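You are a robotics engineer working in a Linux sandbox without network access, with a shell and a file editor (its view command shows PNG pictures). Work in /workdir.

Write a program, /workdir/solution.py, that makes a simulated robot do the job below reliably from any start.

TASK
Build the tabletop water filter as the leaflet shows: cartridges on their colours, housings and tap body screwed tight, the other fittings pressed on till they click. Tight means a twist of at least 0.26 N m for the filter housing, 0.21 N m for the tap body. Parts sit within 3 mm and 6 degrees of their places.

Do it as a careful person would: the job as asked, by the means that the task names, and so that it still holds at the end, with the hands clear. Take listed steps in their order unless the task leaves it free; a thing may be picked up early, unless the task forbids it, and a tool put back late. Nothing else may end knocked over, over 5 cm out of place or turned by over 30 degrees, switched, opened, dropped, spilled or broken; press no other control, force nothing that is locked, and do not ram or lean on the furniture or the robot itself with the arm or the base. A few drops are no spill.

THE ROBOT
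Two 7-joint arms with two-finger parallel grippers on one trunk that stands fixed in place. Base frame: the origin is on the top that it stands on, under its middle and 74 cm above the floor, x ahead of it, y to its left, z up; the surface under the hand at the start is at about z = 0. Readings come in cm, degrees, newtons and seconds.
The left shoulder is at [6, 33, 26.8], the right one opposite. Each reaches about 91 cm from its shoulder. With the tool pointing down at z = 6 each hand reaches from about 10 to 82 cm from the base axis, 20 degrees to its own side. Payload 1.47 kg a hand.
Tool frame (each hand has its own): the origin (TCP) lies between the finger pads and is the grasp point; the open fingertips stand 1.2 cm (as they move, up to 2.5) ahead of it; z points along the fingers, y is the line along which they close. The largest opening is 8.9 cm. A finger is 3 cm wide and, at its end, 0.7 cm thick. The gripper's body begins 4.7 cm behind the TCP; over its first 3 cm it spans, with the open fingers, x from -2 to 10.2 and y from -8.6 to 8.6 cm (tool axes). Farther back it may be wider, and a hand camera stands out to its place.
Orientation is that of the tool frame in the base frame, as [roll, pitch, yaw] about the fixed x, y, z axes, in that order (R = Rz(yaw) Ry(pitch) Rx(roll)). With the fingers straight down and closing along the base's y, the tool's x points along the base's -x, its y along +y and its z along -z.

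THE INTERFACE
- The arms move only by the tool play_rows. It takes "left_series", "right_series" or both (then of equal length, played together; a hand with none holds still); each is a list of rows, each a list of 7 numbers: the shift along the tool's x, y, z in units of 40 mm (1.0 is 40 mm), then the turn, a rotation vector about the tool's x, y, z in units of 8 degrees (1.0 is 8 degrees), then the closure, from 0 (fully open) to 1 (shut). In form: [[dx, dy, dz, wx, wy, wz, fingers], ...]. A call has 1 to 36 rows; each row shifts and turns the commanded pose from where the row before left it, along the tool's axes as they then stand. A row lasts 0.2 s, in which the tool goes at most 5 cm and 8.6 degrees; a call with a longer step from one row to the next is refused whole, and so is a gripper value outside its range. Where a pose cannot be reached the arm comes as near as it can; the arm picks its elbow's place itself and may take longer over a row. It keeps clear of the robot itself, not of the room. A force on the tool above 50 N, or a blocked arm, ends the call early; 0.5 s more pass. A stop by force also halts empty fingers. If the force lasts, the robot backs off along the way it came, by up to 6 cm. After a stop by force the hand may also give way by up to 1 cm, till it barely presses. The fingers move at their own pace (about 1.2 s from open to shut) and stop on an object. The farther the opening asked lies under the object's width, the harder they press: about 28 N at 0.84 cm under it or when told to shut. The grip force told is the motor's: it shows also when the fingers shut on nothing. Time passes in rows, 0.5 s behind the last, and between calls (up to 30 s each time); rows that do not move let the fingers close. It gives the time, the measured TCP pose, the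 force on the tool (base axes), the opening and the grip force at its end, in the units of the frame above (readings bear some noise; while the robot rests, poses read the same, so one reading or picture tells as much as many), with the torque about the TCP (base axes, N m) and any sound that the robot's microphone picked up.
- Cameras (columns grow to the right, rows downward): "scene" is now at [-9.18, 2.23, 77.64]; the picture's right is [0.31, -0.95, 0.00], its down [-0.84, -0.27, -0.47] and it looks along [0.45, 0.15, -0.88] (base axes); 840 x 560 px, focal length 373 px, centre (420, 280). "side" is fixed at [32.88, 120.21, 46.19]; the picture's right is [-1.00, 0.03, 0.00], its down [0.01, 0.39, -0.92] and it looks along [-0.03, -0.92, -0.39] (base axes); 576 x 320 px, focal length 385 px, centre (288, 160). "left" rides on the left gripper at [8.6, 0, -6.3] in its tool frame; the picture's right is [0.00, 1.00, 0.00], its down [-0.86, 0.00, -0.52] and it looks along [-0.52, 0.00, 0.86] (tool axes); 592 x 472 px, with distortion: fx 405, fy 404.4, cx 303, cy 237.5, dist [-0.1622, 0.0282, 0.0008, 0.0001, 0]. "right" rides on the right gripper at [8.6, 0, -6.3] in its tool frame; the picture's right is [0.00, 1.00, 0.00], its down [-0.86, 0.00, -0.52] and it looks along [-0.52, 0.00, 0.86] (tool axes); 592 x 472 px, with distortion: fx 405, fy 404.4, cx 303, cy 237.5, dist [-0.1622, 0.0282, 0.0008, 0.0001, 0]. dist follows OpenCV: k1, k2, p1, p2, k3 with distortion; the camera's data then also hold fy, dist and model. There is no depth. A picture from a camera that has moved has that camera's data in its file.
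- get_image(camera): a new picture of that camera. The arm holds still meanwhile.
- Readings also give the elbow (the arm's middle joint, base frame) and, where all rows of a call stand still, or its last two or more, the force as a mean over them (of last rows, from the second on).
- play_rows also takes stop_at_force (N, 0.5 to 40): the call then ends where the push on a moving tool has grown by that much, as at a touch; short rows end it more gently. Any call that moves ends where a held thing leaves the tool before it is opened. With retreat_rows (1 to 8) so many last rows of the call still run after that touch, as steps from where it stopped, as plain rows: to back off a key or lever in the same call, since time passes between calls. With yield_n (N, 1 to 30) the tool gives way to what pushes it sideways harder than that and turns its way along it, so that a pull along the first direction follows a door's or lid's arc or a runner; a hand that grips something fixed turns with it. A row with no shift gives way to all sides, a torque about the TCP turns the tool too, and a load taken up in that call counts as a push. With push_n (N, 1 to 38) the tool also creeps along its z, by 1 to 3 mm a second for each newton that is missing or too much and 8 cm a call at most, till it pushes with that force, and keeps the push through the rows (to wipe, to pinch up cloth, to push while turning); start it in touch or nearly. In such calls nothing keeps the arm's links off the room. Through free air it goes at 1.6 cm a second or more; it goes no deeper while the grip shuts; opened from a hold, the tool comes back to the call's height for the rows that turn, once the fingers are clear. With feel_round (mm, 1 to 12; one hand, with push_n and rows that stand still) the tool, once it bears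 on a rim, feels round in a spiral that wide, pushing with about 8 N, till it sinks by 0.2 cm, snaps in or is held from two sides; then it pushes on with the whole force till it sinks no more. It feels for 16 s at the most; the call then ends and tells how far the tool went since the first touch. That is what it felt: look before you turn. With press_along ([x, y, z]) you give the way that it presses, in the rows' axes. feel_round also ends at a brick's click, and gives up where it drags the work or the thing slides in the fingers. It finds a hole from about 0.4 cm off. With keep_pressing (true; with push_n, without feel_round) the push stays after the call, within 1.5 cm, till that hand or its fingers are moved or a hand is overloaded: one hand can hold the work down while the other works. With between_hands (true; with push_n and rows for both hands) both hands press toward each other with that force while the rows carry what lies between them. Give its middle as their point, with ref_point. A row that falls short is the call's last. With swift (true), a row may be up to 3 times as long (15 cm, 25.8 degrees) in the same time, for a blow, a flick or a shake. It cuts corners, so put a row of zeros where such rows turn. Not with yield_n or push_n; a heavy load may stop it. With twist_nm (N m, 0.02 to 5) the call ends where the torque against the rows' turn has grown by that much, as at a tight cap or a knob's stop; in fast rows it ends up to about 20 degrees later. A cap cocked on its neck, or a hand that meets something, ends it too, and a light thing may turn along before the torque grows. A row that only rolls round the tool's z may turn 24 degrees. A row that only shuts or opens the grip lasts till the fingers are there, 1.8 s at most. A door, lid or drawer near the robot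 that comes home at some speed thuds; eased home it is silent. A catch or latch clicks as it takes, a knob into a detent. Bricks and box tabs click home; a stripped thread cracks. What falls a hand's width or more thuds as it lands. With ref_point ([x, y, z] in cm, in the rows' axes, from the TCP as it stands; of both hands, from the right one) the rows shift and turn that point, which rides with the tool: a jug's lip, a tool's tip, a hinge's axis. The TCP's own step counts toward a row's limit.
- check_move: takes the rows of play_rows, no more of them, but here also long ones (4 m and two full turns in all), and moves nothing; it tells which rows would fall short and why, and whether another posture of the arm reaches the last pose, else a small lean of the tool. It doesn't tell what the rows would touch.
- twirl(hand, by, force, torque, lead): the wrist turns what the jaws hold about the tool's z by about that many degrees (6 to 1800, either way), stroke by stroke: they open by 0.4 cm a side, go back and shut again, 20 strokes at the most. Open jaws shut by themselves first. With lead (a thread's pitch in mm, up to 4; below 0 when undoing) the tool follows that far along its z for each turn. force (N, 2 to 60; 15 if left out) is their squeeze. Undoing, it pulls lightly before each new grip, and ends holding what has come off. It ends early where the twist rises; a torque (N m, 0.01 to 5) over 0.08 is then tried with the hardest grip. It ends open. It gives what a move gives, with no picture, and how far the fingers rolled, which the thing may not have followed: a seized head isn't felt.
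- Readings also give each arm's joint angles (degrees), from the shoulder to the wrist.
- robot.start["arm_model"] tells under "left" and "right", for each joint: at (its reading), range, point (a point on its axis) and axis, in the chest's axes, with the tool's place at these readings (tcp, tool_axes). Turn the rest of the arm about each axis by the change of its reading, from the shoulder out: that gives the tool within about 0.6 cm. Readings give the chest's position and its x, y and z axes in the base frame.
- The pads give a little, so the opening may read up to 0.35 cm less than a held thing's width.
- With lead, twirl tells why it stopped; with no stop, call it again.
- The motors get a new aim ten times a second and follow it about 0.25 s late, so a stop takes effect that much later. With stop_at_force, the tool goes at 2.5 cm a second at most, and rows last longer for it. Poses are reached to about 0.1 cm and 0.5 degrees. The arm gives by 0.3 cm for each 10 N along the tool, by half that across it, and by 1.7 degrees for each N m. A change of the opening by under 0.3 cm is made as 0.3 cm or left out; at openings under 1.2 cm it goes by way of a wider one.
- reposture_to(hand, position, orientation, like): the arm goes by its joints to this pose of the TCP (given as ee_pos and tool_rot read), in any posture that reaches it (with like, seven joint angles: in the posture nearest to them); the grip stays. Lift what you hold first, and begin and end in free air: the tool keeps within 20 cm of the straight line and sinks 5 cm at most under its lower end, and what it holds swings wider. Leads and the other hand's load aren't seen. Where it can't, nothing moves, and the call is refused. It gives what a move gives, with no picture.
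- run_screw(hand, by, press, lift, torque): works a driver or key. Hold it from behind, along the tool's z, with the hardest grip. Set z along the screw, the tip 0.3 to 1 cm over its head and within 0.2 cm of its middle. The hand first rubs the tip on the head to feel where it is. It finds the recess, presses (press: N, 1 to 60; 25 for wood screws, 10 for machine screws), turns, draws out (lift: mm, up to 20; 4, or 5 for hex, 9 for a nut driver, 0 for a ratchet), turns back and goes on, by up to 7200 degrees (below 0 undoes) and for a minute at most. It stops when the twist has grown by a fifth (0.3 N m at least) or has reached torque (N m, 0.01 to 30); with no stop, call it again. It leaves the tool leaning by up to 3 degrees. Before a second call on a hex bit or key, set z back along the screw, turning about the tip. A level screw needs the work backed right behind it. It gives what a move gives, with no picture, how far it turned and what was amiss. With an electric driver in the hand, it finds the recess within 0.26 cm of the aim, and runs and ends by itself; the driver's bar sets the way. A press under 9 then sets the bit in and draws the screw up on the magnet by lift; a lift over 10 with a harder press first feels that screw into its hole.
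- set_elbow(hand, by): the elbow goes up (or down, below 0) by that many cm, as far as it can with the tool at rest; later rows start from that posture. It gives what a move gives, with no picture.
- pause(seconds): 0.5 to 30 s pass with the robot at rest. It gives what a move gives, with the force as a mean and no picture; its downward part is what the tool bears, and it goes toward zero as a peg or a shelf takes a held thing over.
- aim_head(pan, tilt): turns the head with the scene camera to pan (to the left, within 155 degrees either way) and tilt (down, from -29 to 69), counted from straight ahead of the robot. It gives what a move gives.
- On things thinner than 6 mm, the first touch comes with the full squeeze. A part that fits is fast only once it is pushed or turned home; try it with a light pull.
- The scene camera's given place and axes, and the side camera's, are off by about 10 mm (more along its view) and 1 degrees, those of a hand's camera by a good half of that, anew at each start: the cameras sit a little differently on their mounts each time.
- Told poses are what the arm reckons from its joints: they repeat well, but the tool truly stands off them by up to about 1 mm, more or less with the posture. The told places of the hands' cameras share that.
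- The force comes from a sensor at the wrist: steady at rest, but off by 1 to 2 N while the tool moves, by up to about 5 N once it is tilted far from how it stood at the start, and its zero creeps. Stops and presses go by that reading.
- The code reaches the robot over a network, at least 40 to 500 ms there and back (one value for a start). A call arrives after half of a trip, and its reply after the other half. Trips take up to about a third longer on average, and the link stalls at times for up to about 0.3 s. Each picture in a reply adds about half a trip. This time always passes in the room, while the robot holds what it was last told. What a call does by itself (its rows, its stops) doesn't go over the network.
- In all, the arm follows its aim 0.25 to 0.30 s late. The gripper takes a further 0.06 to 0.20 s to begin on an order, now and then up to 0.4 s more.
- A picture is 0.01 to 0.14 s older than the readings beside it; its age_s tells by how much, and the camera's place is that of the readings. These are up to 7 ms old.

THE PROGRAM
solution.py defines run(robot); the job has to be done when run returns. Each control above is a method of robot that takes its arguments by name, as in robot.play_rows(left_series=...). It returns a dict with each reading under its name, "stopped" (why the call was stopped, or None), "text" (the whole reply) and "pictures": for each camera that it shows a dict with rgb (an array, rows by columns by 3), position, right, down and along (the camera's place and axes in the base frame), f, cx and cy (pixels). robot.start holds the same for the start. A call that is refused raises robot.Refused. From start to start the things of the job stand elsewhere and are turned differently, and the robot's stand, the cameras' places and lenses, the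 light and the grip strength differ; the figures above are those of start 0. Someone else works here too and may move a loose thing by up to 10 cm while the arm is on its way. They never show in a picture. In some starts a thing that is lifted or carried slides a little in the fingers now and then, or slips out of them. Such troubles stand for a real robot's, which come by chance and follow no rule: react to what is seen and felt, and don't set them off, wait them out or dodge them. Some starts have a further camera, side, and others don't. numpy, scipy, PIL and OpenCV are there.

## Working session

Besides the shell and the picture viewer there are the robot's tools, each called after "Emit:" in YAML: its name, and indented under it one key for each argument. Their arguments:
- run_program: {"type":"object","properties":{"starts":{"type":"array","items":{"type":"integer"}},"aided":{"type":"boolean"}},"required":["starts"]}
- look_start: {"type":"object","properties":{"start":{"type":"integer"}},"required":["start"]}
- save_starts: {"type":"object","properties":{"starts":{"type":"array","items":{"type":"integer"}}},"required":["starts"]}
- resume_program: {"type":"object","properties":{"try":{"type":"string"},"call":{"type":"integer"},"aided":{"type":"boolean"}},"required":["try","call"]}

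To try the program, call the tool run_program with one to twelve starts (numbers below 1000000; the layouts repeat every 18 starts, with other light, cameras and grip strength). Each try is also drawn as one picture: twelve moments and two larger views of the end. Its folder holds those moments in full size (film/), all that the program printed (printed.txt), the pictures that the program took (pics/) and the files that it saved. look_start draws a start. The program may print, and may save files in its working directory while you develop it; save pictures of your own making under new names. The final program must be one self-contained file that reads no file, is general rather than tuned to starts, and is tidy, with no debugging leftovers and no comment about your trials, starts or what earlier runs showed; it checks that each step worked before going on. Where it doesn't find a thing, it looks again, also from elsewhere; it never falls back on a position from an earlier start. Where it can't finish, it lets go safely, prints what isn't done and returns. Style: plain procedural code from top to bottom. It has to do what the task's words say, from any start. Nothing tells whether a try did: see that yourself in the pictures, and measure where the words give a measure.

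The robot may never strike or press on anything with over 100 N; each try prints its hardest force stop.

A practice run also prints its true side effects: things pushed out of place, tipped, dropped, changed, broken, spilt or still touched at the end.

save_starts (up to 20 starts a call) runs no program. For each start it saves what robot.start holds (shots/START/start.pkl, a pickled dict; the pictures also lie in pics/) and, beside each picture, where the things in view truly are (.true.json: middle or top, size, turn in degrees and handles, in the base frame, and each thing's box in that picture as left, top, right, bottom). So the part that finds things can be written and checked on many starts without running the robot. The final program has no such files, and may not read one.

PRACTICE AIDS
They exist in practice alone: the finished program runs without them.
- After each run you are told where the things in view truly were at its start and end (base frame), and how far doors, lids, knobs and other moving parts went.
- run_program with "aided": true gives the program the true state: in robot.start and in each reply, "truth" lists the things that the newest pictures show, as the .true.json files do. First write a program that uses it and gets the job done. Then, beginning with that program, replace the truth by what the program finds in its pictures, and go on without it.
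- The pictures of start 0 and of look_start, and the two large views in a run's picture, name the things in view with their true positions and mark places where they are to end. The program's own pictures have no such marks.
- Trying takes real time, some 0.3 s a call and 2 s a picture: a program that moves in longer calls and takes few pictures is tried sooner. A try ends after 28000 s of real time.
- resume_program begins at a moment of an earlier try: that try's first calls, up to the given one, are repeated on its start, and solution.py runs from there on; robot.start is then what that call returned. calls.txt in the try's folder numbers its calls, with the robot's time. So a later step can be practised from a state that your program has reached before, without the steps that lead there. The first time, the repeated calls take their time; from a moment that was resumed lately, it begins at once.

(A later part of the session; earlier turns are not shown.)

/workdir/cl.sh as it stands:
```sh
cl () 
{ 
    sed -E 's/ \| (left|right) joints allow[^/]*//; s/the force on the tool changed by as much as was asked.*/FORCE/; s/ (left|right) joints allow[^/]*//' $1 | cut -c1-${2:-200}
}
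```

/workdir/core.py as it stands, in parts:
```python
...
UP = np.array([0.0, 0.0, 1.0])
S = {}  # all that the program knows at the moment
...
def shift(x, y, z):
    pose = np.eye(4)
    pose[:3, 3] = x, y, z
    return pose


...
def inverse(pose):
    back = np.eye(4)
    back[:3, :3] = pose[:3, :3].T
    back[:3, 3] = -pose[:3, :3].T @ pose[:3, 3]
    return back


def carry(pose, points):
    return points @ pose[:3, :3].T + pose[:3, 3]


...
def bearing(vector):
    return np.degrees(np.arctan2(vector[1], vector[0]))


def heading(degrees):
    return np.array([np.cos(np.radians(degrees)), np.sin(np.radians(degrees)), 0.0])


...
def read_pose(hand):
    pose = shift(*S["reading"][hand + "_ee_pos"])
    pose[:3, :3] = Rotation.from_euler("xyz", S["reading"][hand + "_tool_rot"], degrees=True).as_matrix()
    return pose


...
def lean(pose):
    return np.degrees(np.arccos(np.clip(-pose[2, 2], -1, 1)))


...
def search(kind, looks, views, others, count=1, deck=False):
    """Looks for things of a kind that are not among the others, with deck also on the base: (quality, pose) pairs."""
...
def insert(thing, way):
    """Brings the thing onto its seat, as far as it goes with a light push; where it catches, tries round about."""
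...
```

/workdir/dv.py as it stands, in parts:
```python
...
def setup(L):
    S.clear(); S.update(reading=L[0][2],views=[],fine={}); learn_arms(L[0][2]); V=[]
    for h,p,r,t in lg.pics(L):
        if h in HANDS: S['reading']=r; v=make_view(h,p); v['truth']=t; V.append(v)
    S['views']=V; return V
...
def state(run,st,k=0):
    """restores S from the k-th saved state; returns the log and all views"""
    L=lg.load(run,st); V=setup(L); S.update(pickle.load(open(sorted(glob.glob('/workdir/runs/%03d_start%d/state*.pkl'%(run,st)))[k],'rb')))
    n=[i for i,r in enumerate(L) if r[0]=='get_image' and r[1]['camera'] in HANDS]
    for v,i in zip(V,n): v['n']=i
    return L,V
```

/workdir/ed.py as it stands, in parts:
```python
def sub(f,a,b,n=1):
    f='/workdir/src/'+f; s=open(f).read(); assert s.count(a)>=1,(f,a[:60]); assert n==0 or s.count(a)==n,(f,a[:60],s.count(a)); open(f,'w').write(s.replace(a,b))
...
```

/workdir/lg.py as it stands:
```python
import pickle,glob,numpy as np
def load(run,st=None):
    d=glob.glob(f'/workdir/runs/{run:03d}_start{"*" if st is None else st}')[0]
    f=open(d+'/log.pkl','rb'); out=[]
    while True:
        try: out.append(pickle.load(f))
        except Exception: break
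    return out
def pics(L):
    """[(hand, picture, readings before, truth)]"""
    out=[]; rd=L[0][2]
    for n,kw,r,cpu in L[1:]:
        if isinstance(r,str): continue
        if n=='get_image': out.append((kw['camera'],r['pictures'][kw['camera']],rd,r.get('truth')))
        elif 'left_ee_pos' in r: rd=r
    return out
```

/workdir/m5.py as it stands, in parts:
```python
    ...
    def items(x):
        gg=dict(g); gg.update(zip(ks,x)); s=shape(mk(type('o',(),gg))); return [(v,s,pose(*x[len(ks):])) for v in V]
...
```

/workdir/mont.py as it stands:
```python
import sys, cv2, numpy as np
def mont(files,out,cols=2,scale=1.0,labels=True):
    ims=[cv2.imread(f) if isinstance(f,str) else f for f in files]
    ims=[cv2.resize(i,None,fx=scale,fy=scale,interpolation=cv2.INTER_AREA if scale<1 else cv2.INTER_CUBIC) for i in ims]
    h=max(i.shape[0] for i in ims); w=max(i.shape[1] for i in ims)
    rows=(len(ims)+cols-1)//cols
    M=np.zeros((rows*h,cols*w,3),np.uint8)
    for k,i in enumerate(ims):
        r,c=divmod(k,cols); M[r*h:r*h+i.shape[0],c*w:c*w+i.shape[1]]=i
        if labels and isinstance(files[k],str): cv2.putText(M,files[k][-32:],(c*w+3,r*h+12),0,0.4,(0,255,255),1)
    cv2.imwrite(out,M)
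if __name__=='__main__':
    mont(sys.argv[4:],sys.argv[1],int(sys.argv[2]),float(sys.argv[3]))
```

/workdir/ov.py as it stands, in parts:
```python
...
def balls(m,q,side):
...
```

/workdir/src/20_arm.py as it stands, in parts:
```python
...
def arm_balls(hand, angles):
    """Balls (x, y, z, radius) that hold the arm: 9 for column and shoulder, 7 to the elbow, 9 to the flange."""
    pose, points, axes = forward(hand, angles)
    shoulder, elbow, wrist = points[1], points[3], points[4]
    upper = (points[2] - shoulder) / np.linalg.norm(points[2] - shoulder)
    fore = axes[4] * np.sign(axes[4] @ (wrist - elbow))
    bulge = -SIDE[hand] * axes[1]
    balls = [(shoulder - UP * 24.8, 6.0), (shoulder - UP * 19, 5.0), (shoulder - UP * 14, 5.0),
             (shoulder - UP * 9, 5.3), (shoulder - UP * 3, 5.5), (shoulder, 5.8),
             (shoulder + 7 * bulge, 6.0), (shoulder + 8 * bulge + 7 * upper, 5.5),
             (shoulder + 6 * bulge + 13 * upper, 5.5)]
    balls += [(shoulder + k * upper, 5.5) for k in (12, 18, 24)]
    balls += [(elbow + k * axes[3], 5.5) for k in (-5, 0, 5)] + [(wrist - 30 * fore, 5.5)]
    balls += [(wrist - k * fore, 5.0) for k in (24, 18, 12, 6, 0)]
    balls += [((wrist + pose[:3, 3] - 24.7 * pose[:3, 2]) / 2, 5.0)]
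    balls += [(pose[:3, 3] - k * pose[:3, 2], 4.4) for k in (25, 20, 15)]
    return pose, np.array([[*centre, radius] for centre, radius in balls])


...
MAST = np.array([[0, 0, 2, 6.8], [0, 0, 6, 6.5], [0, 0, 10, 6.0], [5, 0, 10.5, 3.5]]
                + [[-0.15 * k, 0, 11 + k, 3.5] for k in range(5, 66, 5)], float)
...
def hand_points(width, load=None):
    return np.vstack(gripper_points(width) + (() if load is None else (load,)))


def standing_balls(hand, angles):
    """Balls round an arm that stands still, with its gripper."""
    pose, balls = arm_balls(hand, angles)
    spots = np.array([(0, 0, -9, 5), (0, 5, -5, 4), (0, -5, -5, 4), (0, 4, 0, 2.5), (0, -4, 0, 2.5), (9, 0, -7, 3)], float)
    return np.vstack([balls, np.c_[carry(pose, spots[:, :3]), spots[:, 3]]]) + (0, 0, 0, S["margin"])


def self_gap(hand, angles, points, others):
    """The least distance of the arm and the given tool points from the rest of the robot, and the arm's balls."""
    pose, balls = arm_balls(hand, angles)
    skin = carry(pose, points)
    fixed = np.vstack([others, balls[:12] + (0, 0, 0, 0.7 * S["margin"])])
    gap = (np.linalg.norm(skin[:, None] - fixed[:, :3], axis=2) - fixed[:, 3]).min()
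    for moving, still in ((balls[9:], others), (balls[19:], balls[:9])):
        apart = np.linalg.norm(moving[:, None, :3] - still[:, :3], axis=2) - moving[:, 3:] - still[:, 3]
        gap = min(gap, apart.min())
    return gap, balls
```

```bash
cd /workdir; cat x/ring.py; . ./cl.sh; for s in 23 24 25 26; do echo == $s; cl runs/011_start$s/notes.txt 150 | grep -E '^[0-9]' | awk '/PLAN yellow/{exit} 1' | grep -vE ' (base|down|grip|stroke|see|things) ' | cut -c1-150 | head -70; done
```

```text
_aim_of=aim_of
def aim_of(kind,way):
    a=_aim_of(kind,way)
    return shift(*(0.2*heading(90*_ST)))@a if kind=='ring' and way['final'] and S.get('step')==0 else a
_tamp=tamp; _push=push
def tamp(thing,way,newtons):
    global push
    hand=way['hand']; hs=heading(bearing(-thing['pose'][:3,2])); note('TAMP',newtons)
    if newtons==10: return _tamp(thing,way,10)
    if newtons==16:
        def push(hand,forces,floor):
            play(hand,[raised(tool(hand),-0.4)]*2); note('dragA',felt(hand)); play(hand,[shift(*(0.45*hs))@tool(hand)]*3); note('dragB',felt(hand))
        try: return _tamp(thing,way,16)
        finally: push=_push
    for yaw in sorted((bearing(hs),bearing(hs)+180),key=lambda y:abs(polar(hand,pointing_down(way['goal'][:3,3],y))[5])):
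        aim=pointing_down(way['goal'][:3,3]+UP*(0.35+fingertip(5.3)),yaw); S[hand]['grip']=6.4
        travel(hand,raised(aim,3)); set_grip(hand,6.4); note('sq',lower(hand,aim,4)); set_grip(hand,5.2); note('sq',opening(hand),S['reading'][hand+'_gripper_force']); set_grip(hand,6.4); rise(hand,7); break
_fit=fit
def fit(thing,way):
    try: _fit(thing,way)
    except Trouble as e:
        if thing['kind']!='ring' or S[way['hand']]['load'] is not None: raise
        note('GIVEUP ring'); thing.update(pose=way['goal'],mounted=True)
== 23
44 88 PLAN ring left True 30.0 30.0 0.80 0.80 [20.9 38.3 1.20]
54 114 held ring 0.69 [-0.29 -0.19 -0.07 3.26 1.92 -2.93] | 0.71 [-0.26 -0.18 -0.23 2.08 2.96 -2.76]
55 117 touch ring -0.08 [0.06 -0.05] [0.40 -0.30 0.20 0.04 0.06 0.02] 
58 120 after ring 0.73 [0.06 0.14 0.67 -7.95 -10.3 -3.65] true [0.12 -0.29 -0.20 19.0 123.0]
58 120 TAMP 10
61 127 bear ring -0.43 15.0
62 129 push 10 [0 -0.30 -0.50] [-0.10 0.10 -0.45] 
65 131 after ring 0.64 [0.03 0.15 0.84 -16.5 0.34 -0.23] true [0.18 -0.26 -0.10 18.0 121.0]
65 131 TAMP 16
68 139 bear ring -0.13 0
69 140 dragA [-4.20 4.30 11.2 -0.02 -0.06 0.01]
70 141 dragB [1.00 -2.50 6.00 -0.20 -0.12 0]
72 142 after ring 0.67 [0.02 -0.09 -0.02 0.22 -0.16 -0.80] true [-0.02 -0.10 -0.10 0 120.0]
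72 142 PLAN ring right True 0 0.13 0.80 0.80 [20.6 21.2 1.20]
86 172 held ring 0.77 [-0.02 0.02 -0.02 0.75 -0.11 -1.08] | 0.78 [0.01 0.02 -0.03 0.74 -0.08 -1.55]
87 174 touch ring 0.02 [0.04 0.02] [-0.20 0.10 0 -0.04 -0.02 -0.01] 
90 177 after ring 0.74 [0 -0.03 0.71 -13.3 0.89 -5.98] true [0.06 0.04 -0.30 14.0 -125.0]
90 177 TAMP 10
93 183 bear ring -0.37 15.0
94 184 push 10 [-0.80 -0.40 0.50] [-0.06 -0.13 -0.50] 
97 187 after ring 0.68 [0.02 0.01 0.77 -11.1 7.28 0.03] true [0.06 0.02 -0.30 14.0 -125.0]
97 187 TAMP 16
100 194 bear ring -0.13 0
101 196 dragA [-1.00 -3.90 9.30 -0.13 -0.01 0]
102 197 dragB [3.10 0 6.20 0.02 -0.07 0]
104 198 after ring 0.74 [0.04 -0.05 0.03 1.23 -0.50 -0.79] true [0.06 -0.05 -0.10 0 -124.0]
104 198 PLAN ring right True 15.0 15.0 0.80 0.80 [20.8 29.8 1.20]
110 218 held ring 0.75 [-0.01 0.16 -0.09 -3.24 -2.29 3.86] | 0.78 [0.03 0.12 -0.26 -2.19 -1.37 2.97]
110 218 TROUBLE the ring has slid in the fingers
113 223 held ring 0.67 [0.05 0.03 -0.01 0.23 -0.42 1.06] | 0.66 [0.05 0.02 -0.03 0.30 -0.26 0.87]
114 226 set ring -0.16
116 229 PLAN ring right True 0 0.09 0.80 0.80 [43.8 7.85 0]
122 240 held ring 0.79 [-0.02 0.02 -0.03 0.66 -0.19 -2.09] | 0.79 [-0.07 0.02 -0.05 0.51 -0.21 -0.75]
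123 243 touch ring -0.04 [0.11 0.02] [0.10 -0.20 -0.30 0.03 0 0.01] 
126 245 after ring 0.75 [0.03 0.10 0 0.37 0.44 -2.17] true [0 -0.09 -0.10 0 72.0]
== 24
44 94 PLAN ring right True 0 0.03 0.80 0.80 [21.3 21.4 1.20]
54 126 held ring 0.76 [0.01 0 -0.06 0.05 -0.32 -1.37] | 0.76 [-0.04 0.01 -0.08 -0.02 -0.22 -0.05]
55 129 touch ring 0 [0.01 -0.03] [0.20 -0.10 0.10 0.02 0.05 0.01] 
58 133 after ring 0.68 [0.09 0.04 0.87 -10.0 11.0 -2.07] true [0.23 -0.01 -0.50 18.0 -126.0]
58 133 TAMP 10
61 141 bear ring -0.31 15.0
62 143 push 10 [0 0 0.10] [-0.13 -0.20 -0.54] 
65 145 after ring 0.68 [0.08 0.02 0.86 -8.99 10.4 0.45] true [0.23 -0.05 -0.50 18.0 -126.0]
65 145 TAMP 16
68 153 bear ring -0.14 0
69 154 dragA [-2.20 -3.60 8.40 -0.03 -0.05 -0.02]
70 156 dragB [2.80 -1.10 6.00 0 -0.21 -0.01]
72 157 after ring 0.66 [-0.01 -0.08 0.01 -0.30 -0.36 -3.53] true [0.01 -0.14 -0.10 0 -127.0]
72 157 PLAN ring right True 15.0 15.0 0.80 0.80 [21.4 38.6 1.20]
79 176 held ring 0.43 [-0.20 0.18 -0.04 0.10 -5.67 -2.99] | 0.52 [-0.20 0.08 -0.08 -2.81 -8.31 -2.02]
79 176 TROUBLE the ring has slid in the fingers
82 181 held ring 0.67 [-0.20 -0.43 -0.03 -4.03 1.26 -4.72] | 0.70 [-0.19 -0.42 -0.19 -5.83 1.91 -3.54]
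84 184 held ring 0.67 [0.09 -0.07 -0.02 -0.43 -0.30 -1.92] | 0.69 [0.10 -0.03 -0.15 -1.14 0.45 -0.98]
85 188 set ring -0.20
87 191 PLAN ring right True 0 0.02 0.80 0.80 [40.8 0.32 0]
94 206 held ring 0.75 [-0.08 0.02 -0.09 0.47 0.01 0.07] | 0.76 [-0.03 0.02 -0.11 0.28 0.02 -0.98]
95 210 touch ring 0.02 [0.08 -0.08] [0.20 0.50 -0.30 -0.09 0.02 0.01] 
98 213 after ring 0.76 [-0.03 -0.10 0 -0.30 -0.30 0.60] true [0.05 -0.01 -0.10 0 -132.0]
98 213 PLAN ring right True 15.0 15.0 0.80 0.80 [21.3 30.0 1.20]
102 222 LOST the ring is not where it was
102 222 finds ring []
107 234 finds ring [[0.71 [22.5 30.3 1.39] 1.00]]
107 234 PLAN ring right True 30.0 30.0 0.80 0.80 [22.5 30.3 1.20]
113 251 held ring 0.74 [-0.23 -0.20 -0.07 2.19 0.57 -3.15] | 0.76 [-0.17 -0.12 -0.29 1.46 2.81 -2.49]
114 254 touch ring 0.05 [0.03 -0.02] [-0.60 -0.20 0 0.02 -0.05 -0.04] 
117 257 after ring 0.76 [-0.01 -0.02 0.68 -13.1 0.99 0.77] true [0.03 0.04 -0.30 11.0 -57.0]
117 257 TAMP 10
120 267 bear ring -0.04 0
121 268 push 10 [-1.00 -1.60 8.30] [-0.03 -0.07 -0.07] 
124 271 after ring 0.65 [-0.05 -0.05 0.07 1.07 -0.27 0.15] true [0.04 -0.07 -0.10 0 -59.0]
== 25
41 84 PLAN ring left True 0 0.21 0.80 0.80 [26.4 53.7 1.20]
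50 105 held ring 0.79 [-0.03 -0.01 -0.07 -0.50 -0.30 -2.19] | 0.77 [-0.05 0 -0.10 -0.72 -0.21 -1.11]
51 107 touch ring -0.01 [0.11 0.02] [0 -0.10 -0.10 0.01 -0.01 0.01] 
54 111 after ring 0.67 [-0.06 0.12 0.98 -13.6 -9.07 2.17] true [0.16 0.24 -0.40 18.0 -124.0]
54 111 TAMP 10
59 122 bear ring -0.40 15.0
60 123 push 10 [1.30 -2.70 1.30] [-0.09 -0.03 -0.41] 
63 125 after ring 0.61 [0.01 0.12 1.17 -8.45 -8.97 2.57] true [0.09 0.28 0.30 11.0 -124.0]
63 125 TAMP 16
66 132 bear ring -0.39 15.0
67 133 dragA [0.60 -0.60 0.80 -0.03 -0.05 0]
68 134 dragB [0 0 -0.10 0.01 0 0.01]
70 135 after ring 0.63 [0.10 0.16 0.90 -0.42 -13.2 3.22] true [0.10 0.26 0.40 10.0 -124.0]
70 135 TAMP 22
73 142 sq 0
74 143 sq 5.25 1.90
77 146 after ring 0.74 [0.01 -0.01 0.81 -14.6 3.53 2.31] true [0.11 -0.01 -0.30 16.0 -122.0]
77 146 GIVEUP ring
77 146 PLAN ring left True 0 0.20 0.80 0.80 [26.4 45.1 1.20]
79 155 MOVED the ring lies differently
79 155 PLAN ring left True 0.10 0.20 0.80 0.80 [27.1 45.0 1.20]
88 170 held ring 0.71 [-0.14 0.02 -0.06 0.74 3.46 -1.12] | 0.71 [-0.12 0.03 -0.10 0.60 3.62 -0.88]
89 173 touch ring -0.01 [0.06 0.01] [0.20 -0.30 -0.10 0.06 0.04 -0.01] 
92 176 after ring 0.79 [0.08 0.01 0.01 0.41 0.29 0.03] true [-0.03 -0.01 -0.10 0 62.0]
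92 176 PLAN ring left True 15.0 15.2 0.80 0.80 [26.3 36.5 1.20]
102 196 held ring 0.77 [-0.29 0.22 -0.09 -0.91 -0.79 3.08] | 0.80 [-0.19 0.16 -0.30 0.05 0.33 2.58]
103 199 touch ring 0.06 [0.06 -0.03] [0.20 0 0 0.01 0.03 0] 
106 201 after ring 0.72 [0.04 0.01 -0.01 0.04 0.65 0.77] true [0.07 0.06 -0.10 0 -13.0]
== 26
44 78 PLAN ring left True 0 0.24 0.80 0.80 [26.9 15.5 1.20]
52 108 held ring 0.76 [-0.08 0.03 0 1.03 1.09 -1.36] | 0.76 [-0.06 0.04 -0.01 1.03 1.19 -1.71]
53 111 touch ring -0.02 [0.02 0.04] [-0.40 0.20 -0.20 -0.03 -0.05 -0.02] 
56 113 after ring 0.76 [0.03 0.06 -0.01 -0.28 -0.37 -2.22] true [0.10 -0.03 -0.10 0 -108.0]
56 113 PLAN ring left True 0 0.21 0.80 0.80 [27.0 24.1 1.20]
62 129 held ring 0.75 [-0.04 0.02 -0.02 -0.30 0.24 -2.07] | 0.74 [-0.05 0.02 -0.03 -0.39 0.25 -1.75]
63 132 touch ring -0.08 [0.03 -0.02] [0.10 0 0 0 0.02 0] 
66 134 after ring 0.76 [-0.04 -0.10 0 -0.32 -0.21 -1.62] true [-0.05 -0.04 -0.10 0 156.0]
66 134 PLAN ring right True 0 0.16 0.80 0.80 [27.0 32.7 1.20]
79 163 held ring 0.73 [-0.08 0.02 -0.03 0.33 0.50 -1.48] | 0.73 [-0.11 0.02 -0.04 0.26 0.54 -0.64]
80 165 touch ring 0.01 [-0.04 -0.09] [0.20 -0.20 0.20 0.01 0.02 0] 
83 168 after ring 0.62 [-0.11 -0.06 0 -0.57 0.60 0.91] true [0.02 -0.02 -0.10 0 -66.0]
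```

```bash
cd /workdir; . ./cl.sh; for d in runs/009* runs/010* runs/011*; do echo == $d; cl $d/notes.txt 170 | grep -E '^[0-9]' | awk '/touch housing/{t=$5} /stroke housing/{n++; s=$6; f=$10" "$11" "$12} /twist/{w=$4} /after housing/{print "touch",t,"strokes",n,"turned",s,f,"twist",w,$5,$6,$7,$8,$9,$10,$11,$12,$13,$14,$15,$16,$17; n=0} /TROUBLE|ERROR|LOST|MOVED/{print "   ",substr($0,1,110)}' | head -24; done
```

```text
== runs/009_start15
    58 114 ERROR ring TypeError('list indices must be integers or slices, not numpy.bool') ile "solution.py", line
    77 154 ERROR yellow cartridge TypeError('list indices must be integers or slices, not numpy.bool') ile "soluti
    102 224 ERROR housing TypeError('list indices must be integers or slices, not numpy.bool') ile "solution.py", 
    134 271 ERROR tap washer TypeError('list indices must be integers or slices, not numpy.bool') ile "solution.py
    184 401 ERROR tap body TypeError('list indices must be integers or slices, not numpy.bool') ile "solution.py",
    214 445 ERROR spout TypeError('list indices must be integers or slices, not numpy.bool') ile "solution.py", li
== runs/009_start16
    55 129 ERROR ring TypeError('list indices must be integers or slices, not numpy.bool') ile "solution.py", line
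    74 174 ERROR ring TypeError('list indices must be integers or slices, not numpy.bool') ile "solution.py", line
    101 232 ERROR drip well TypeError('list indices must be integers or slices, not numpy.bool') ile "solution.py"
    163 349 TROUBLE the mineral cartridge does not go onto its seat
    217 444 TROUBLE the mineral cartridge does not go onto its seat
    273 543 TROUBLE the mineral cartridge does not go onto its seat
    327 639 TROUBLE the mineral cartridge does not go onto its seat
    381 737 TROUBLE the mineral cartridge does not go onto its seat
    442 851 TROUBLE the mineral cartridge does not go onto its seat
    496 949 TROUBLE the mineral cartridge does not go onto its seat
    550 1045 TROUBLE the mineral cartridge does not go onto its seat
    568 1086 LOST it has slipped out of the fingers/ stopped in row 4 (right hand): the held thing left the tool; 
    603 1173 ERROR mineral cartridge Trouble('it did not go on in many tries') 
    617 1202 ERROR drip grid TypeError('list indices must be integers or slices, not numpy.bool') ile "solution.py
    630 1228 ERROR flow knob TypeError('list indices must be integers or slices, not numpy.bool') ile "solution.py
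    641 1256 LOST it has slipped out of the fingers/ stopped in row 5 (left hand): the held thing left the tool; t
    659 1288 ERROR gauge TypeError('list indices must be integers or slices, not numpy.bool') ile "solution.py", l
== runs/009_start17
    58 139 ERROR ring TypeError('list indices must be integers or slices, not numpy.bool') ile "solution.py", line
    78 175 ERROR tap washer TypeError('list indices must be integers or slices, not numpy.bool') ile "solution.py"
    86 193 LOST it has slipped out of the fingers/ stopped in row 4 (right hand): the held thing left the tool; th
    114 254 ERROR tap body Trouble('no hand finds a way to move it')  
    165 368 ERROR orange elbow TypeError('list indices must be integers or slices, not numpy.bool') ile "solution.
    172 385 LOST it has slipped out of the fingers/ stopped in row 4 (right hand): the held thing left the tool; t
    201 444 ERROR spout Trouble('no hand finds a way to move it')  
== runs/010_start19
    60 122 TROUBLE the ring does not sit right
    72 144 TROUBLE the ring does not sit right
    83 169 ERROR ring Trouble('no hand finds a way to move it') 
    83 169 ERROR ring Trouble('no hand finds a way to move it') 
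    162 403 TROUBLE the housing does not come tight
    206 566 TROUBLE the housing does not come tight
    210 574 ERROR housing TimeoutError('cap') ile "solution.py", line 679, in look
== runs/010_start20
    60 124 TROUBLE the ring does not sit right
    74 145 TROUBLE the ring does not sit right
    85 166 ERROR ring Trouble('no hand finds a way to move it') 
    85 166 ERROR ring Trouble('no hand finds a way to move it') 
    159 377 TROUBLE the housing does not come tight
    201 526 TROUBLE the housing does not come tight
    220 573 ERROR housing TimeoutError('cap') "solution.py", line 404, in command
== runs/010_start21
touch 0.90 strokes 5 turned 1086.9 [0.60 2.40 0.60 twist 0.58 0.74 [0.02 0.04 0.14 0.42 -0.24 0.69] 0.73 true [0 0.04 0.30 0
touch 0.88 strokes 5 turned 1086.9 [1.30 3.40 0.30 twist 0.61 0.67 [0.02 0.03 0.13 0.38 -0.30 0.04] 0.66 true [-0.06 0.02 0.30 0
touch 0.95 strokes 5 turned 1089.4 [-0.40 0 0.90 twist 0.50 0.71 [0.05 0.03 0.16 0.31 -0.47 -1.22] 0.71 true [0.02 0.02 0.30 0
    267 571 TROUBLE the right hand did not get there: None right hand out of reach, approached as far as the arm c
    348 702 LOST it has slipped out of the fingers/ heard: thud / stopped in row 12 (left hand): the held thing le
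    352 707 ERROR tap body Trouble('no hand finds a way to move it') 
    373 763 ERROR orange elbow Trouble('no hand finds a way to move it') 
    373 763 ERROR red elbow Trouble('no hand finds a way to move it') 
    380 782 TROUBLE a move was refused: it found no way there; nothing moved 
    382 787 TROUBLE the left hand did not get there: None left hand out of reach, approached as far as the arm can
    384 790 TROUBLE the left hand did not get there: None left hand out of reach, approached as far as the arm can
    386 793 TROUBLE the left hand did not get there: None left hand out of reach, approached as far as the arm can
    400 827 TROUBLE the gauge does not go onto its seat
    404 837 ERROR gauge Trouble('the spot for the gauge is not free') / stopped in row 5 (left hand): FORCE
== runs/010_start22
    73 151 TROUBLE the ring does not sit right
    85 173 TROUBLE the ring does not sit right
    86 175 ERROR ring Trouble('no hand finds a way to move it') 
    86 175 ERROR ring Trouble('no hand finds a way to move it') 
    124 257 LOST it has slipped out of the fingers/ heard: thud / stopped in row 14 (left hand): the held thing le
    143 299 TROUBLE no free way for the left hand
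    145 302 ERROR green cartridge Trouble('the left hand did not get there: None')  left hand out of reach, approa
== runs/011_start23
    110 218 TROUBLE the ring has slid in the fingers
touch 0.83 strokes 5 turned 1086.6 [0.90 0 1.40 twist 0.42 0.63 [0.04 -0.02 0.08 -0.20 -0.79 -0.79] true [-0.01 -0.07 0.30 0 -97.0]
touch 0.86 strokes 5 turned 1086.8 [-1.20 2.10 2.40 twist 0.44 0.66 [0.06 0.02 0.13 0.19 -0.60 1.35] true [-0.04 -0.10 0.30 0 -145.0]
touch 0.93 strokes 5 turned 1085.5 [-0.90 2.30 2.00 twist 0.38 0.66 [0.02 0.07 0.14 0.63 -0.09 1.01] true [0 -0.13 0.30 0 68.0]
    373 802 TROUBLE the drip grid does not sit right
    385 827 TROUBLE the fingers did not get the drip grid
    431 900 TROUBLE the drip grid does not go onto its seat
    551 1177 TROUBLE the tap body does not come tight
    557 1186 LOST it has slipped out of the fingers/ stops so far: 2, the hardest at 50 N / stopped in row 4 (left
    563 1200 LOST the tap body is not where it was/ stops so far: 2, the hardest at 50 N
    568 1217 TROUBLE the left hand did not get there: stopped in row 19 (left hand): the force on the tool passed 
    578 1236 LOST the tap body is not where it was/ stops so far: 3, the hardest at 50 N
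    585 1253 TROUBLE the fingers met something beside the tap body/ stops so far: 3, the hardest at 50 N / stopped
    589 1258 TROUBLE the fingers met something beside the tap body/ stops so far: 3, the hardest at 50 N / stopped
    593 1266 TROUBLE the fingers met something beside the tap body/ stops so far: 3, the hardest at 50 N / stopped
    593 1266 ERROR tap body TimeoutError('cap') "solution.py", line 407, in command
    603 1285 TROUBLE the right hand did not get there: stopped in row 3 (right hand): the force on the tool passed
    616 1312 TROUBLE the right hand did not get there: stopped in row 22 (right hand): the force on the tool passe
    631 1342 TROUBLE the right hand did not get there: stopped in row 21 (right hand): the force on the tool passe
    644 1370 TROUBLE the right hand did not get there: stopped in row 27 (right hand): the force on the tool passe
    657 1398 TROUBLE the right hand did not get there: stopped in row 16 (right hand): the force on the tool passe
    672 1430 TROUBLE the right hand did not get there: stopped in row 30 (right hand): the force on the tool passe
    685 1457 TROUBLE the right hand did not get there: stopped in row 13 (right hand): the force on the tool passe
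    700 1491 TROUBLE the right hand did not get there: stopped in row 34 (right hand): the force on the tool passe
== runs/011_start24
    79 176 TROUBLE the ring has slid in the fingers
    102 222 LOST the ring is not where it was
    158 345 LOST the green cartridge is not where it was
    178 390 LOST the housing is not where it was
touch 0.87 strokes 5 turned 1111.1 [0.70 0.50 0.60 twist 0.53 0.60 [0.04 -0.02 0.13 -0.35 -0.44 -1.47] true [0.02 0.01 0.30 0 -104.0]
touch 0.83 strokes 5 turned 1087.2 [-0.60 1.00 1.10 twist 0.81 0.65 [0.06 0.01 0.11 0.01 -0.64 -2.27] true [0.03 0.04 0.30 0 -134.0]
touch 0.75 strokes 8 turned 1850.3 [-1.30 0.60 1.10 twist 0.54 0.69 [-0.06 0.02 0.12 0.11 0.57 -0.99] true [0.09 0.04 0.30 0 41.0]
    506 1243 TROUBLE the right hand did not get there: None right hand out of reach, approached as far as the arm 
    507 1244 ERROR orange elbow Trouble('no hand finds a way to move it') 
== runs/011_start25
    79 155 MOVED the ring lies differently
touch 0.90 strokes 5 turned 1086.3 [0.60 0.70 1.60 twist 0.51 0.76 [0.02 0.03 0.13 0.32 -0.19 0.95] true [0.08 0.02 0.30 0 -161.0]
    173 351 LOST the housing is not where it was
touch 0.94 strokes 5 turned 1086.9 [-0.80 0.10 1.30 twist 0.47 0.73 [0.05 0.08 0.18 0.53 -0.18 -1.42] true [0.09 -0.02 0.30 0 -161.0]
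touch 0.86 strokes 5 turned 1087.3 [-2.50 1.30 1.60 twist 0.45 0.76 [0.04 0.07 0.17 0.39 -0.05 -0.40] true [0.08 -0.03 0.30 0 68.0]
    272 599 TROUBLE a move was refused: it found no way there; nothing moved 
== runs/011_start26
touch 0.89 strokes 5 turned 1086.7 [-2.50 0.30 1.40 twist 0.40 0.74 [0.06 -0.01 0.11 -0.27 -0.70 -1.86] true [0.03 -0.11 0.30 0 -102.0]
touch 0.88 strokes 5 turned 1088.1 [1.00 -0.40 1.20 twist 0.34 0.72 [0.07 0 0.12 -0.04 -0.77 1.68] true [0 -0.14 0.30 0 -119.0]
touch 0.90 strokes 5 turned 1087.3 [-1.30 1.40 1.00 twist 0.42 0.74 [0.01 0.09 0.17 0.67 -0.04 1.32] true [0.01 -0.14 0.30 0 156.0]
    245 548 LOST the mineral cartridge is not where it was
    291 637 TROUBLE the drip grid does not sit right
    309 667 TROUBLE the drip grid does not sit right
    314 677 TROUBLE the fingers did not get the drip grid
    321 688 LOST it has slipped out of the fingers/ stopped in row 3 (left hand): the held thing left the tool; th
    325 694 ERROR drip grid Trouble('no hand finds a way to move it') 
    487 1026 ERROR tap body TimeoutError('cap') "solution.py", line 407, in command
```

```bash
cd /workdir; . ./cl.sh; cl runs/011_start24/notes.txt 170 | grep -E '^[0-9]' | grep -E '(touch|stroke|felt|held|after) housing|twist|push' | head -42;  cl runs/011_start26/notes.txt 170 | grep -E '^[0-9]' | grep -E '(touch|stroke|felt) housing|twist' | head -16; cl runs/010_start19/notes.txt 170 | grep -E '^[0-9]' | grep -E '(touch|stroke|felt) housing|twist' | head -12
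```

```text
62 143 push 10 [0 0 0.10] [-0.13 -0.20 -0.54] 
121 268 push 10 [-1.00 -1.60 8.30] [-0.03 -0.07 -0.07] 
132 291 push 6 [-0.60 0 -0.10] [-0.03 -0.10 -0.26] 
190 415 held housing 0.48 [0.04 -0.02 -0.06 0.31 0.22 -0.52] | 0.49 [0.07 -0.02 -0.12 0.36 0.13 -0.91]
192 421 held housing 0.56 [0.02 0.01 -0.03 -0.08 -0.05 -0.27] | 0.57 [0.03 0 -0.05 -0.16 -0.10 -0.86]
193 425 touch housing 0.87 [-0.02 0.04] [0.40 0.10 1.20 0.05 0.06 0.02] 
194 429 stroke housing 150 150.0 [0.13 -0.10 -0.11] [-0.90 6.00 5.20 0.20 -0.03 0.03] None
197 440 stroke housing 270 419.5 [0.15 0.12 -0.20] [5.40 4.40 2.40 0.29 -0.02 0.01] None
200 452 stroke housing 280 699.1 [0.14 0.11 -0.22] [4.70 6.90 6.50 0.35 -0.18 0.04] None
203 467 stroke housing 280 978.6 [0.12 0.12 -0.23] [5.00 6.70 5.70 0.02 -0.22 0.02] None
206 479 stroke housing 280 1111.1 [-0.14 0.17 -0.15] [0.70 0.50 0.60 0.13 -0.08 -0.33] stopped in row 18 (l
207 480 twist 0.02 -34.1 
208 482 twist 0.53 -35.7 
211 485 after housing 0.60 [0.04 -0.02 0.13 -0.35 -0.44 -1.47] true [0.02 0.01 0.30 0 -104.0]
219 500 held housing 0.46 [-0.01 0 -0.08 0.09 0.44 -0.13] | 0.48 [0.03 -0.01 -0.13 0.01 0.33 -0.60]
221 506 held housing 0.54 [0.02 -0.01 -0.03 -0.06 -0.06 -0.34] | 0.55 [0.03 -0.01 -0.04 -0.14 -0.07 -1.02]
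222 510 touch housing 0.83 [-0.01 0.01] [0.10 0.10 1.00 0.02 0 0.02] 
223 514 stroke housing 150 150.0 [0.06 -0.06 -0.11] [-1.60 2.30 5.20 0.06 0.01 0.04] None
226 526 stroke housing 280 430.1 [-0.05 -0.03 -0.22] [-0.60 1.90 5.20 0.07 0.01 0.05] None
229 538 stroke housing 280 710.0 [0 0 -0.20] [-1.20 -0.70 4.30 0.11 0.06 0.04] None
232 553 stroke housing 280 990.0 [-0.05 -0.03 -0.21] [-4.00 1.90 6.20 0.06 -0.09 0.04] None
235 564 stroke housing 280 1087.2 [0 -0.04 -0.07] [-0.60 1.00 1.10 0.32 -0.30 -0.23] stopped in row 14 (l
236 566 twist 0.18 -18.2 
237 567 twist 0.17 -19.8 
238 568 twist 0.81 -21.4 
241 572 after housing 0.65 [0.06 0.01 0.11 0.01 -0.64 -2.27] true [0.03 0.04 0.30 0 -134.0]
249 593 held housing 0.58 [-0.03 0 0.02 -0.01 0.09 -0.53] | 0.60 [0 0 0.13 -0.03 2.49 -0.65]
260 620 held housing 0.46 [-0.13 0.01 -0.01 -0.05 0.27 0.44] | 0.51 [-0.03 -0.01 -0.17 0.08 -0.05 -0.54]
262 626 held housing 0.51 [-0.01 0 0.01 0.01 0.08 0.45] | 0.56 [0.10 -0.02 -0.16 -0.01 -0.32 -0.68]
263 629 touch housing 0.75 [-0.04 0.06] [-0.30 -0.10 0.40 0.04 -0.04 0] 
264 634 stroke housing 150 149.8 [-0.06 0.03 -0.09] [2.20 1.40 6.10 0.29 -0.08 0.05] None
267 646 stroke housing 280 429.2 [0.11 0.03 -0.17] [5.20 -0.30 5.00 0.05 -0.10 0.04] None
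270 657 stroke housing 280 708.7 [0.06 0 -0.20] [7.10 -2.80 4.10 0.14 -0.24 0.02] None
273 672 stroke housing 280 988.8 [0.04 -0.01 -0.18] [8.00 -4.20 5.90 -0.03 0.02 0.05] None
276 687 stroke housing 280 1268.8 [-0.41 -0.16 -0.21] [7.30 -1.10 5.20 -0.11 -0.09 0.01] None
279 702 stroke housing 280 1548.8 [0.15 0.06 -0.22] [7.80 -3.30 3.30 -0.20 -0.07 0.05] None
282 718 stroke housing 280 1829.1 [-0.14 -0.05 -0.21] [4.40 0.80 4.80 -0.22 -0.06 -0.04] None
285 728 stroke housing 280 1850.3 [-0.09 -0.03 0] [-1.30 0.60 1.10 -0.33 -0.26 -0.27] stopped in row 5 (le
286 729 twist 0.54 49.7 
289 732 after housing 0.69 [-0.06 0.02 0.12 0.11 0.57 -0.99] true [0.09 0.04 0.30 0 41.0]
304 767 push 2.50 [2.50 -1.20 2.40] [-0.02 0 0] 
320 809 push 2.50 [0.40 0.40 0.10] [0 -0.10 -0.13] 
130 255 touch housing 0.89 [0 0.03] [0 -0.30 0.80 0.02 0.03 0.02] 
131 259 stroke housing 150 150.3 [0.12 -0.09 -0.12] [0.40 1.10 4.60 -0.14 0.12 0.03] None
134 270 stroke housing 280 430.5 [-0.11 -0.09 -0.21] [-2.30 0.90 6.60 -0.19 0.12 0.03] None
137 280 stroke housing 280 710.7 [-0.09 -0.07 -0.19] [1.20 0 6.10 -0.19 0.16 0.02] None
140 294 stroke housing 280 991.1 [-0.09 -0.06 -0.23] [0.60 -0.70 5.40 0.35 -0.17 0.03] None
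143 304 stroke housing 280 1086.7 [-0.05 -0.11 -0.11] [-2.50 0.30 1.40 -0.05 0.17 -0.17] stopped in row 14 (l
144 305 twist 0.10 -16.1 
145 306 twist 0.40 -18.2 
159 329 touch housing 0.88 [-0.01 0] [0 0.50 0.90 -0.02 0.06 0] 
160 334 stroke housing 150 149.9 [0.07 -0.06 -0.10] [-0.90 1.00 4.80 0.30 0.01 0.05] None
163 344 stroke housing 280 430.1 [-0.03 -0.04 -0.21] [-0.90 1.20 4.80 0.29 -0.03 0.04] None
166 354 stroke housing 280 710.4 [-0.01 -0.03 -0.20] [-0.70 1.10 4.80 0.31 0.12 0.02] None
169 369 stroke housing 280 990.4 [-0.10 -0.09 -0.20] [-0.90 2.80 5.90 -0.42 0.19 0.01] None
172 378 stroke housing 280 1088.1 [0.18 -0.12 -0.08] [1.00 -0.40 1.20 0 0.05 -0.33] stopped in row 14 (l
173 380 twist 0.34 -18.0 
196 426 touch housing 0.90 [0.04 0.01] [-0.30 0 0.90 0.02 -0.03 -0.01] 
135 277 touch housing 0.96 [-0.03 0.04] [-0.20 0.10 1.00] 
136 281 stroke housing 150 150.1 [-0.15 -0.04 -0.03] [1.60 0.80 4.70 0 0 0.08] None
139 293 stroke housing 280 429.9 [0.04 -0.02 -0.01] [0.90 2.10 6.30 0.09 0.02 0.12] None
142 304 stroke housing 280 709.8 [0.02 -0.05 0] [0.20 0.60 5.00 -0.13 0.04 0.06] None
145 319 stroke housing 280 990.2 [-0.16 -0.10 0] [0.80 -0.10 6.30 -0.16 0.05 0.04] None
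148 334 stroke housing 280 1270.7 [-0.17 -0.02 -0.04] [0.70 0.80 6.40 -0.04 -0.16 0.07] None
151 350 stroke housing 280 1550.9 [0.01 0.03 -0.01] [-1.80 0.90 6.60 0.01 -0.06 0.10] None
154 365 stroke housing 280 1831.4 [0.03 0.06 -0.08] [0.30 -0.90 5.40 -0.17 0 0.07] None
157 380 stroke housing 280 2111.7 [-0.12 -0.02 -0.01] [-0.30 -0.40 5.80 0.01 -0.02 0.07] None
160 395 stroke housing 280 2392.3 [-0.06 -0.07 -0.01] [0.70 0.20 4.00 -0.04 -0.09 0.02] None
179 439 touch housing 0.99 [0 -0.02] [0 0.20 1.20] 
180 444 stroke housing 160 160.4 [0.02 -0.06 -0.04] [0.30 -0.70 5.30 0.07 0.05 0.07] None
```

```bash
cd /workdir; . ./cl.sh; for s in 24 25 26; do cl runs/011_start$s/notes.txt 130 | grep -E '^[0-9]' | grep -B2 -A3 'not where it was' | grep -vE 'down|grip'; echo; done; python3 - <<'E'
import sys; sys.path.insert(0,'/workdir')
import lg,numpy as np
for st in (24,25,26,23):
    L=lg.load(11,st); last={}
    for i,(n,kw,r,c) in enumerate(L[:480]):
        if isinstance(r,str) or not r.get('truth') or n not in('start','get_image'): continue
        for t in r['truth']:
            if t['name'] in('sealing ring','filter housing'): continue
            p=np.array(t['centre'])
            if t['name'] in last and np.linalg.norm(p-last[t['name']][1])>0.6 and p[2]<5.3 and last[t['name']][1][2]<5.3 and i<330: print(st,t['name'],last[t['name']],i,p)
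            last[t['name']]=(i,p)
E
```

```text
98 213 PLAN ring right True 15.0 15.0 0.80 0.80 [21.3 30.0 1.20]
102 222 see ring 0.06 [-0.25 -0.24 0 0.01 -0.03 -2.26]
102 222 LOST the ring is not where it was
102 222 finds ring []
107 234 finds ring [[0.71 [22.5 30.3 1.39] 1.00]]
107 234 PLAN ring right True 30.0 30.0 0.80 0.80 [22.5 30.3 1.20]
--
156 341 PLAN green cartridge left True 0 0.01 3.80 0.80 [29.9 27.7 0.51]
158 345 see green cartridge 0.18 [0.43 0.39 0 -0.14 0.06 7.21]
158 345 LOST the green cartridge is not where it was
163 356 finds green cartridge [[0.64 [31.0 28.1 5.18] 1.00]]
163 356 PLAN green cartridge left True 0 0.01 3.80 0.80 [31.0 28.1 0.51]
165 360 see green cartridge 0.58 [-0.06 -0.02 0 -0.17 -0.15 1.87]
--
176 386 PLAN housing left True 0 0.01 5.60 0.80 [38.5 21.3 0.50]
178 390 see housing 0.18 [0.86 0.52 0 -0.07 0.07 -2.38]
178 390 LOST the housing is not where it was
182 398 finds housing [[0.53 [39.7 21.7 5.83] 1.00] [0.47 [39.7 30.3 5.28] -1.00]]
182 398 PLAN housing left True 0 0.01 5.60 0.80 [38.5 29.9 0.50]
184 403 see housing 0.48 [1.06 0.51 0.03 -0.17 -0.13 -4.68]

171 348 PLAN housing left True 0 0.18 5.60 0.80 [43.6 45.0 0.50]
173 351 see housing 0.02 [-0.80 0.16 0 0 0 -0.43]
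173 351 LOST the housing is not where it was
177 358 finds housing [[0.61 [43.8 52.2 5.75] 1.00] [0.49 [43.7 52.2 5.22] -1.00]]
177 358 PLAN housing left True 0 0.18 5.60 0.80 [43.8 52.2 0.50]
179 362 see housing 0.61 [-0.04 0.09 0.08 0.20 -0.41 1.51]

243 539 PLAN mineral cartridge right False 22.3 20.0 3.20 0.30 [44.4 -18.3 1.61]
245 548 see mineral cartridge 0.24 [0 -0.54 8.87 -176.2 0.01 0.03]
245 548 LOST the mineral cartridge is not where it was
249 557 finds mineral cartridge [[0.70 [44.5 -14.9 1.63] 0.01]]
249 557 PLAN mineral cartridge right False 20.0 70.0 3.20 0.30 [44.9 -10.7 1.61]
251 567 see mineral cartridge 0.48 [-0.02 -0.03 -0.09 -0.07 -0.18 0]

24 green cartridge (50, array([29.9, 27.7,  5.1])) 54 [30.5 27.8  5.1]
24 green cartridge (75, array([30.5, 27.8,  5.1])) 79 [31.2 27.9  5.1]
25 yellow cartridge (44, array([45.6, 52.9,  5.1])) 50 [46.3 52.7  5.1]
25 green cartridge (44, array([32.9, 48.2,  5.1])) 50 [33.6 48.2  5.1]
23 drip well (287, array([ 30.4, -46.8,   1.4])) 293 [43.8  7.8  3.3]
23 drip well (293, array([43.8,  7.8,  3.3])) 304 [43.9  8.   0.9]
```

```bash
cd /workdir; cat > t38.py <<'E'
from dv import *
import re
for st in (23,24,25,26):
    L,V=state(11,st,0); tray=[t for t in S['things'] if t['kind']=='ring tray'][0]['pose']
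    for l in open('runs/011_start%d/notes.txt'%st):
        if ' down ring' in l:
            n=int(l.split()[0]); nm,kw,r,c=L[n]; h='left' if 'left_series' in kw else 'right'; S['reading']=r; T=read_pose(h); r2=L[n+1][2]; S['reading']=r2; T2=read_pose(h)
            loc=inverse(tray)@T
            print(st,n,'short',l.split()[4],'stop',bool(r['stopped']),'lean %.0f'%lean(T),'closing dir %.0f'%(bearing(loc[:3,1])%180),'y %.2f'%(loc[1,3]+8.85),'F',r[h+'_contact_force'],r2[h+'_contact_force'],'op',r[h+'_opening'],r2[h+'_opening'],(T2-T)[:3,3])
E
python3 t38.py
```

```text
23 49 short -0.06 stop True lean 30 closing dir 153 y 2.05 F [0.3, -0.7, 0.8] [0.2, -0.6, 0.3] op 2.35 0.31 [-0.12  0.01 -0.01]
23 83 short -0.09 stop False lean 0 closing dir 85 y 2.66 F [-0.1, -2.0, 4.4] [-1.5, 0.3, 3.5] op 2.41 0.81 [-0.12  0.11 -0.01]
23 107 short -0.07 stop False lean 15 closing dir 29 y 2.00 F [-0.2, -1.1, 2.7] [0.3, 0.2, 2.6] op 2.35 0.36 [ 0.04  0.01 -0.03]
23 119 short -0.05 stop False lean 0 closing dir 42 y 25.24 F [-1.1, -0.9, 4.6] [0.4, 0.3, 4.1] op 2.41 0.87 [-0.01  0.11 -0.04]
24 51 short -0.06 stop False lean 0 closing dir 83 y 2.43 F [-0.1, 1.0, 2.0] [-0.7, 1.3, 3.5] op 2.36 0.8 [-0.06 -0.01 -0.02]
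24 76 short -0.06 stop False lean 15 closing dir 103 y 2.59 F [-0.5, 0.6, 2.2] [-1.9, -0.4, 4.7] op 2.39 0.42 [-0.17  0.03 -0.02]
24 91 short -0.06 stop False lean 0 closing dir 30 y 20.82 F [-1.2, -0.5, 3.0] [-0.2, 0.3, 4.5] op 2.39 0.8 [-0.01  0.02 -0.02]
24 110 short -0.21 stop False lean 30 closing dir 38 y 2.20 F [-0.5, 0.3, 1.8] [-0.1, -0.4, 4.3] op 2.43 0.3 [ 0.04 -0.01  0.1 ]
25 45 short -0.06 stop False lean 0 closing dir 88 y 2.31 F [-0.5, -1.0, 3.8] [-2.7, 0.2, 5.3] op 2.4 0.88 [-0.05  0.05 -0.04]
25 82 short -0.06 stop True lean 0 closing dir 167 y 1.17 F [-0.3, 0.0, 0.7] [-0.1, 0.1, 0.4] op 2.45 0.8 [0. 0. 0.]
25 97 short -0.07 stop True lean 15 closing dir 52 y 2.41 F [0.1, -0.1, 0.2] [-0.2, 0.1, 0.1] op 2.4 0.4 [0. 0. 0.]
26 49 short -0.08 stop True lean 0 closing dir 138 y -1.59 F [-0.3, 0.1, 1.0] [-0.2, -0.2, 0.1] op 2.4 0.88 [0. 0. 0.]
26 59 short -0.08 stop True lean 0 closing dir 45 y 1.57 F [0.0, -0.1, 0.6] [0.1, -0.1, 0.0] op 2.37 0.88 [ 0.    0.   -0.01]
26 76 short -0.06 stop False lean 0 closing dir 7 y 0.05 F [-0.5, -1.4, 4.0] [-0.1, -1.1, 4.2] op 2.37 0.83 [ 0.02 -0.03 -0.02]
```

```bash
cd /workdir; cp -r src src_c9; cat ed.py; python3 - <<'E'
from ed import *
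sub('src/20_arm.py','''    balls = [(shoulder - UP * 24.8, 6.0), (shoulder - UP * 19, 5.0), (shoulder - UP * 14, 5.0),
             (shoulder - UP * 9, 5.3), (shoulder - UP * 3, 5.5), (shoulder, 5.8),
''','''    balls = [(shoulder - UP * 20.8, 7.5), (shoulder - (1.5, 0, 20.3), 7.3), (shoulder - UP * 14.5, 6.7),
             (shoulder - UP * 9.5, 6.7), (shoulder - UP * 4.5, 6.9), (shoulder, 5.8),
''')
sub('src/20_arm.py','''    return np.vstack([balls, np.c_[carry(pose, spots[:, :3]), spots[:, 3]]]) + (0, 0, 0, S["margin"])
''','''    moving = np.vstack([balls[5:], np.c_[carry(pose, spots[:, :3]), spots[:, 3]]])
    return np.vstack([balls[:5], moving + (0, 0, 0, S["margin"])])
''')
sub('src/20_arm.py','''np.vstack([others, balls[:12] + (0, 0, 0, 0.7 * S["margin"])])''','''np.vstack([others, balls[:5], balls[5:12] + (0, 0, 0, 0.7 * S["margin"])])''')
sub('src/20_arm.py','''9 for column and shoulder, 7 to the elbow''','''5 for the column, 4 for the shoulder, 7 to the elbow''')
E
python3 build.py; cat > t39.py <<'E'
from dv import *
import re
G=pickle.load(open('runs/012_start24/guard.pkl','rb')); L=lg.load(12,24); setup(L); S['margin']=2.2
out={}
for tag,hand,c,around,z,far,width,op,poses,J,J2,text in G:
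    m=re.search(r'row (\d+)(?::| \()([^;]*); short by ([\d.]+) cm and ([\d.]+)',text)
    k=int(m.group(1)); r=far-(k-1)+float(m.group(3))
    T=shift(*(np.array([*c,z])+r*heading(around)-poses[0][:3,3]))@poses[0]
    q=carry(T,hand_points(width)[::3]); B=standing_balls('left',J2) if c[1]>10 else arm_balls('right',J)[1][:5] if c[1]<-10 else MAST
    g=(np.linalg.norm(q[:,None]-B[:,:3],axis=2)-B[:,3]).min()
    out.setdefault((tag[0],round(c[1]),z),[]).append(round(float(g),1))
for k,v in out.items(): print(k,v)
E
python3 t39.py
```

```text
def sub(f,a,b,n=1):
    f='/workdir/src/'+f; s=open(f).read(); assert s.count(a)>=1,(f,a[:60]); assert n==0 or s.count(a)==n,(f,a[:60],s.count(a)); open(f,'w').write(s.replace(a,b))
def cut(f,a,b,new):
    f='/workdir/src/'+f; s=open(f).read(); i=s.index(a); j=s.index(b,i) if b else len(s); open(f,'w').write(s[:i]+new+s[j:])
('own', -33, 2) [0.8, 0.1, 1.7, 1.9, 1.3, 1.6, 0.8, -0.3, 2.0, 0.8, 0.8, -0.4, 1.5, 0.2, 2.4, 1.2, 1.6, 1.4, 1.4, 0.7]
('own', -33, 6) [2.6, 2.0, 2.6, 2.1, 1.7, 1.7, 3.0, 2.5, 2.7, 2.5, 1.9, 2.4, 3.2, 2.9, 2.7, 2.8, 2.2, 2.5, 4.0, 3.1]
('own', -33, 11) [2.6, 2.2, 2.1, 1.4, 0.6, 0.8, 2.6, 2.5, 2.1, 2.3, 1.7, 2.2, 2.5, 2.4, 2.2, 2.2, 2.0, 2.1, 3.6, 2.7]
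('own', -33, 17) [2.1, 2.1, 1.7, 1.1, 1.3, 1.3, 1.7, 1.9, 1.7, 1.8, 1.7, 1.5, 1.7, 1.5, 2.0, 1.4, 2.1, 1.7, 2.2, 2.2]
('other', 0, 2) [-1.9, -3.0, -2.1, -2.0, -2.8, -1.3]
('other', 0, 7) [-1.2, -3.3, -2.4, -3.0, -2.3, -2.7]
('other', 0, 12) [-3.0, -2.8, -3.7, -3.8, -3.3, -3.2]
('other', 33, 2) [-0.2, 0.7, -1.1, -0.4]
('other', 33, 7) [-0.2, 0.1, 1.0, 0.9]
('other', 33, 12) [-1.3, 0.2, -0.9, -0.2]Traceback (most recent call last):
  File "<stdin>", line 2, in <module>
  File "/workdir/ed.py", line 2, in sub
    f='/workdir/src/'+f; s=open(f).read(); assert s.count(a)>=1,(f,a[:60]); assert n==0 or s.count(a)==n,(f,a[:60],s.count(a)); open(f,'w').write(s.replace(a,b))
                           ~~~~^^^
FileNotFoundError: [Errno 2] No such file or directory: '/workdir/src/src/20_arm.py'
```

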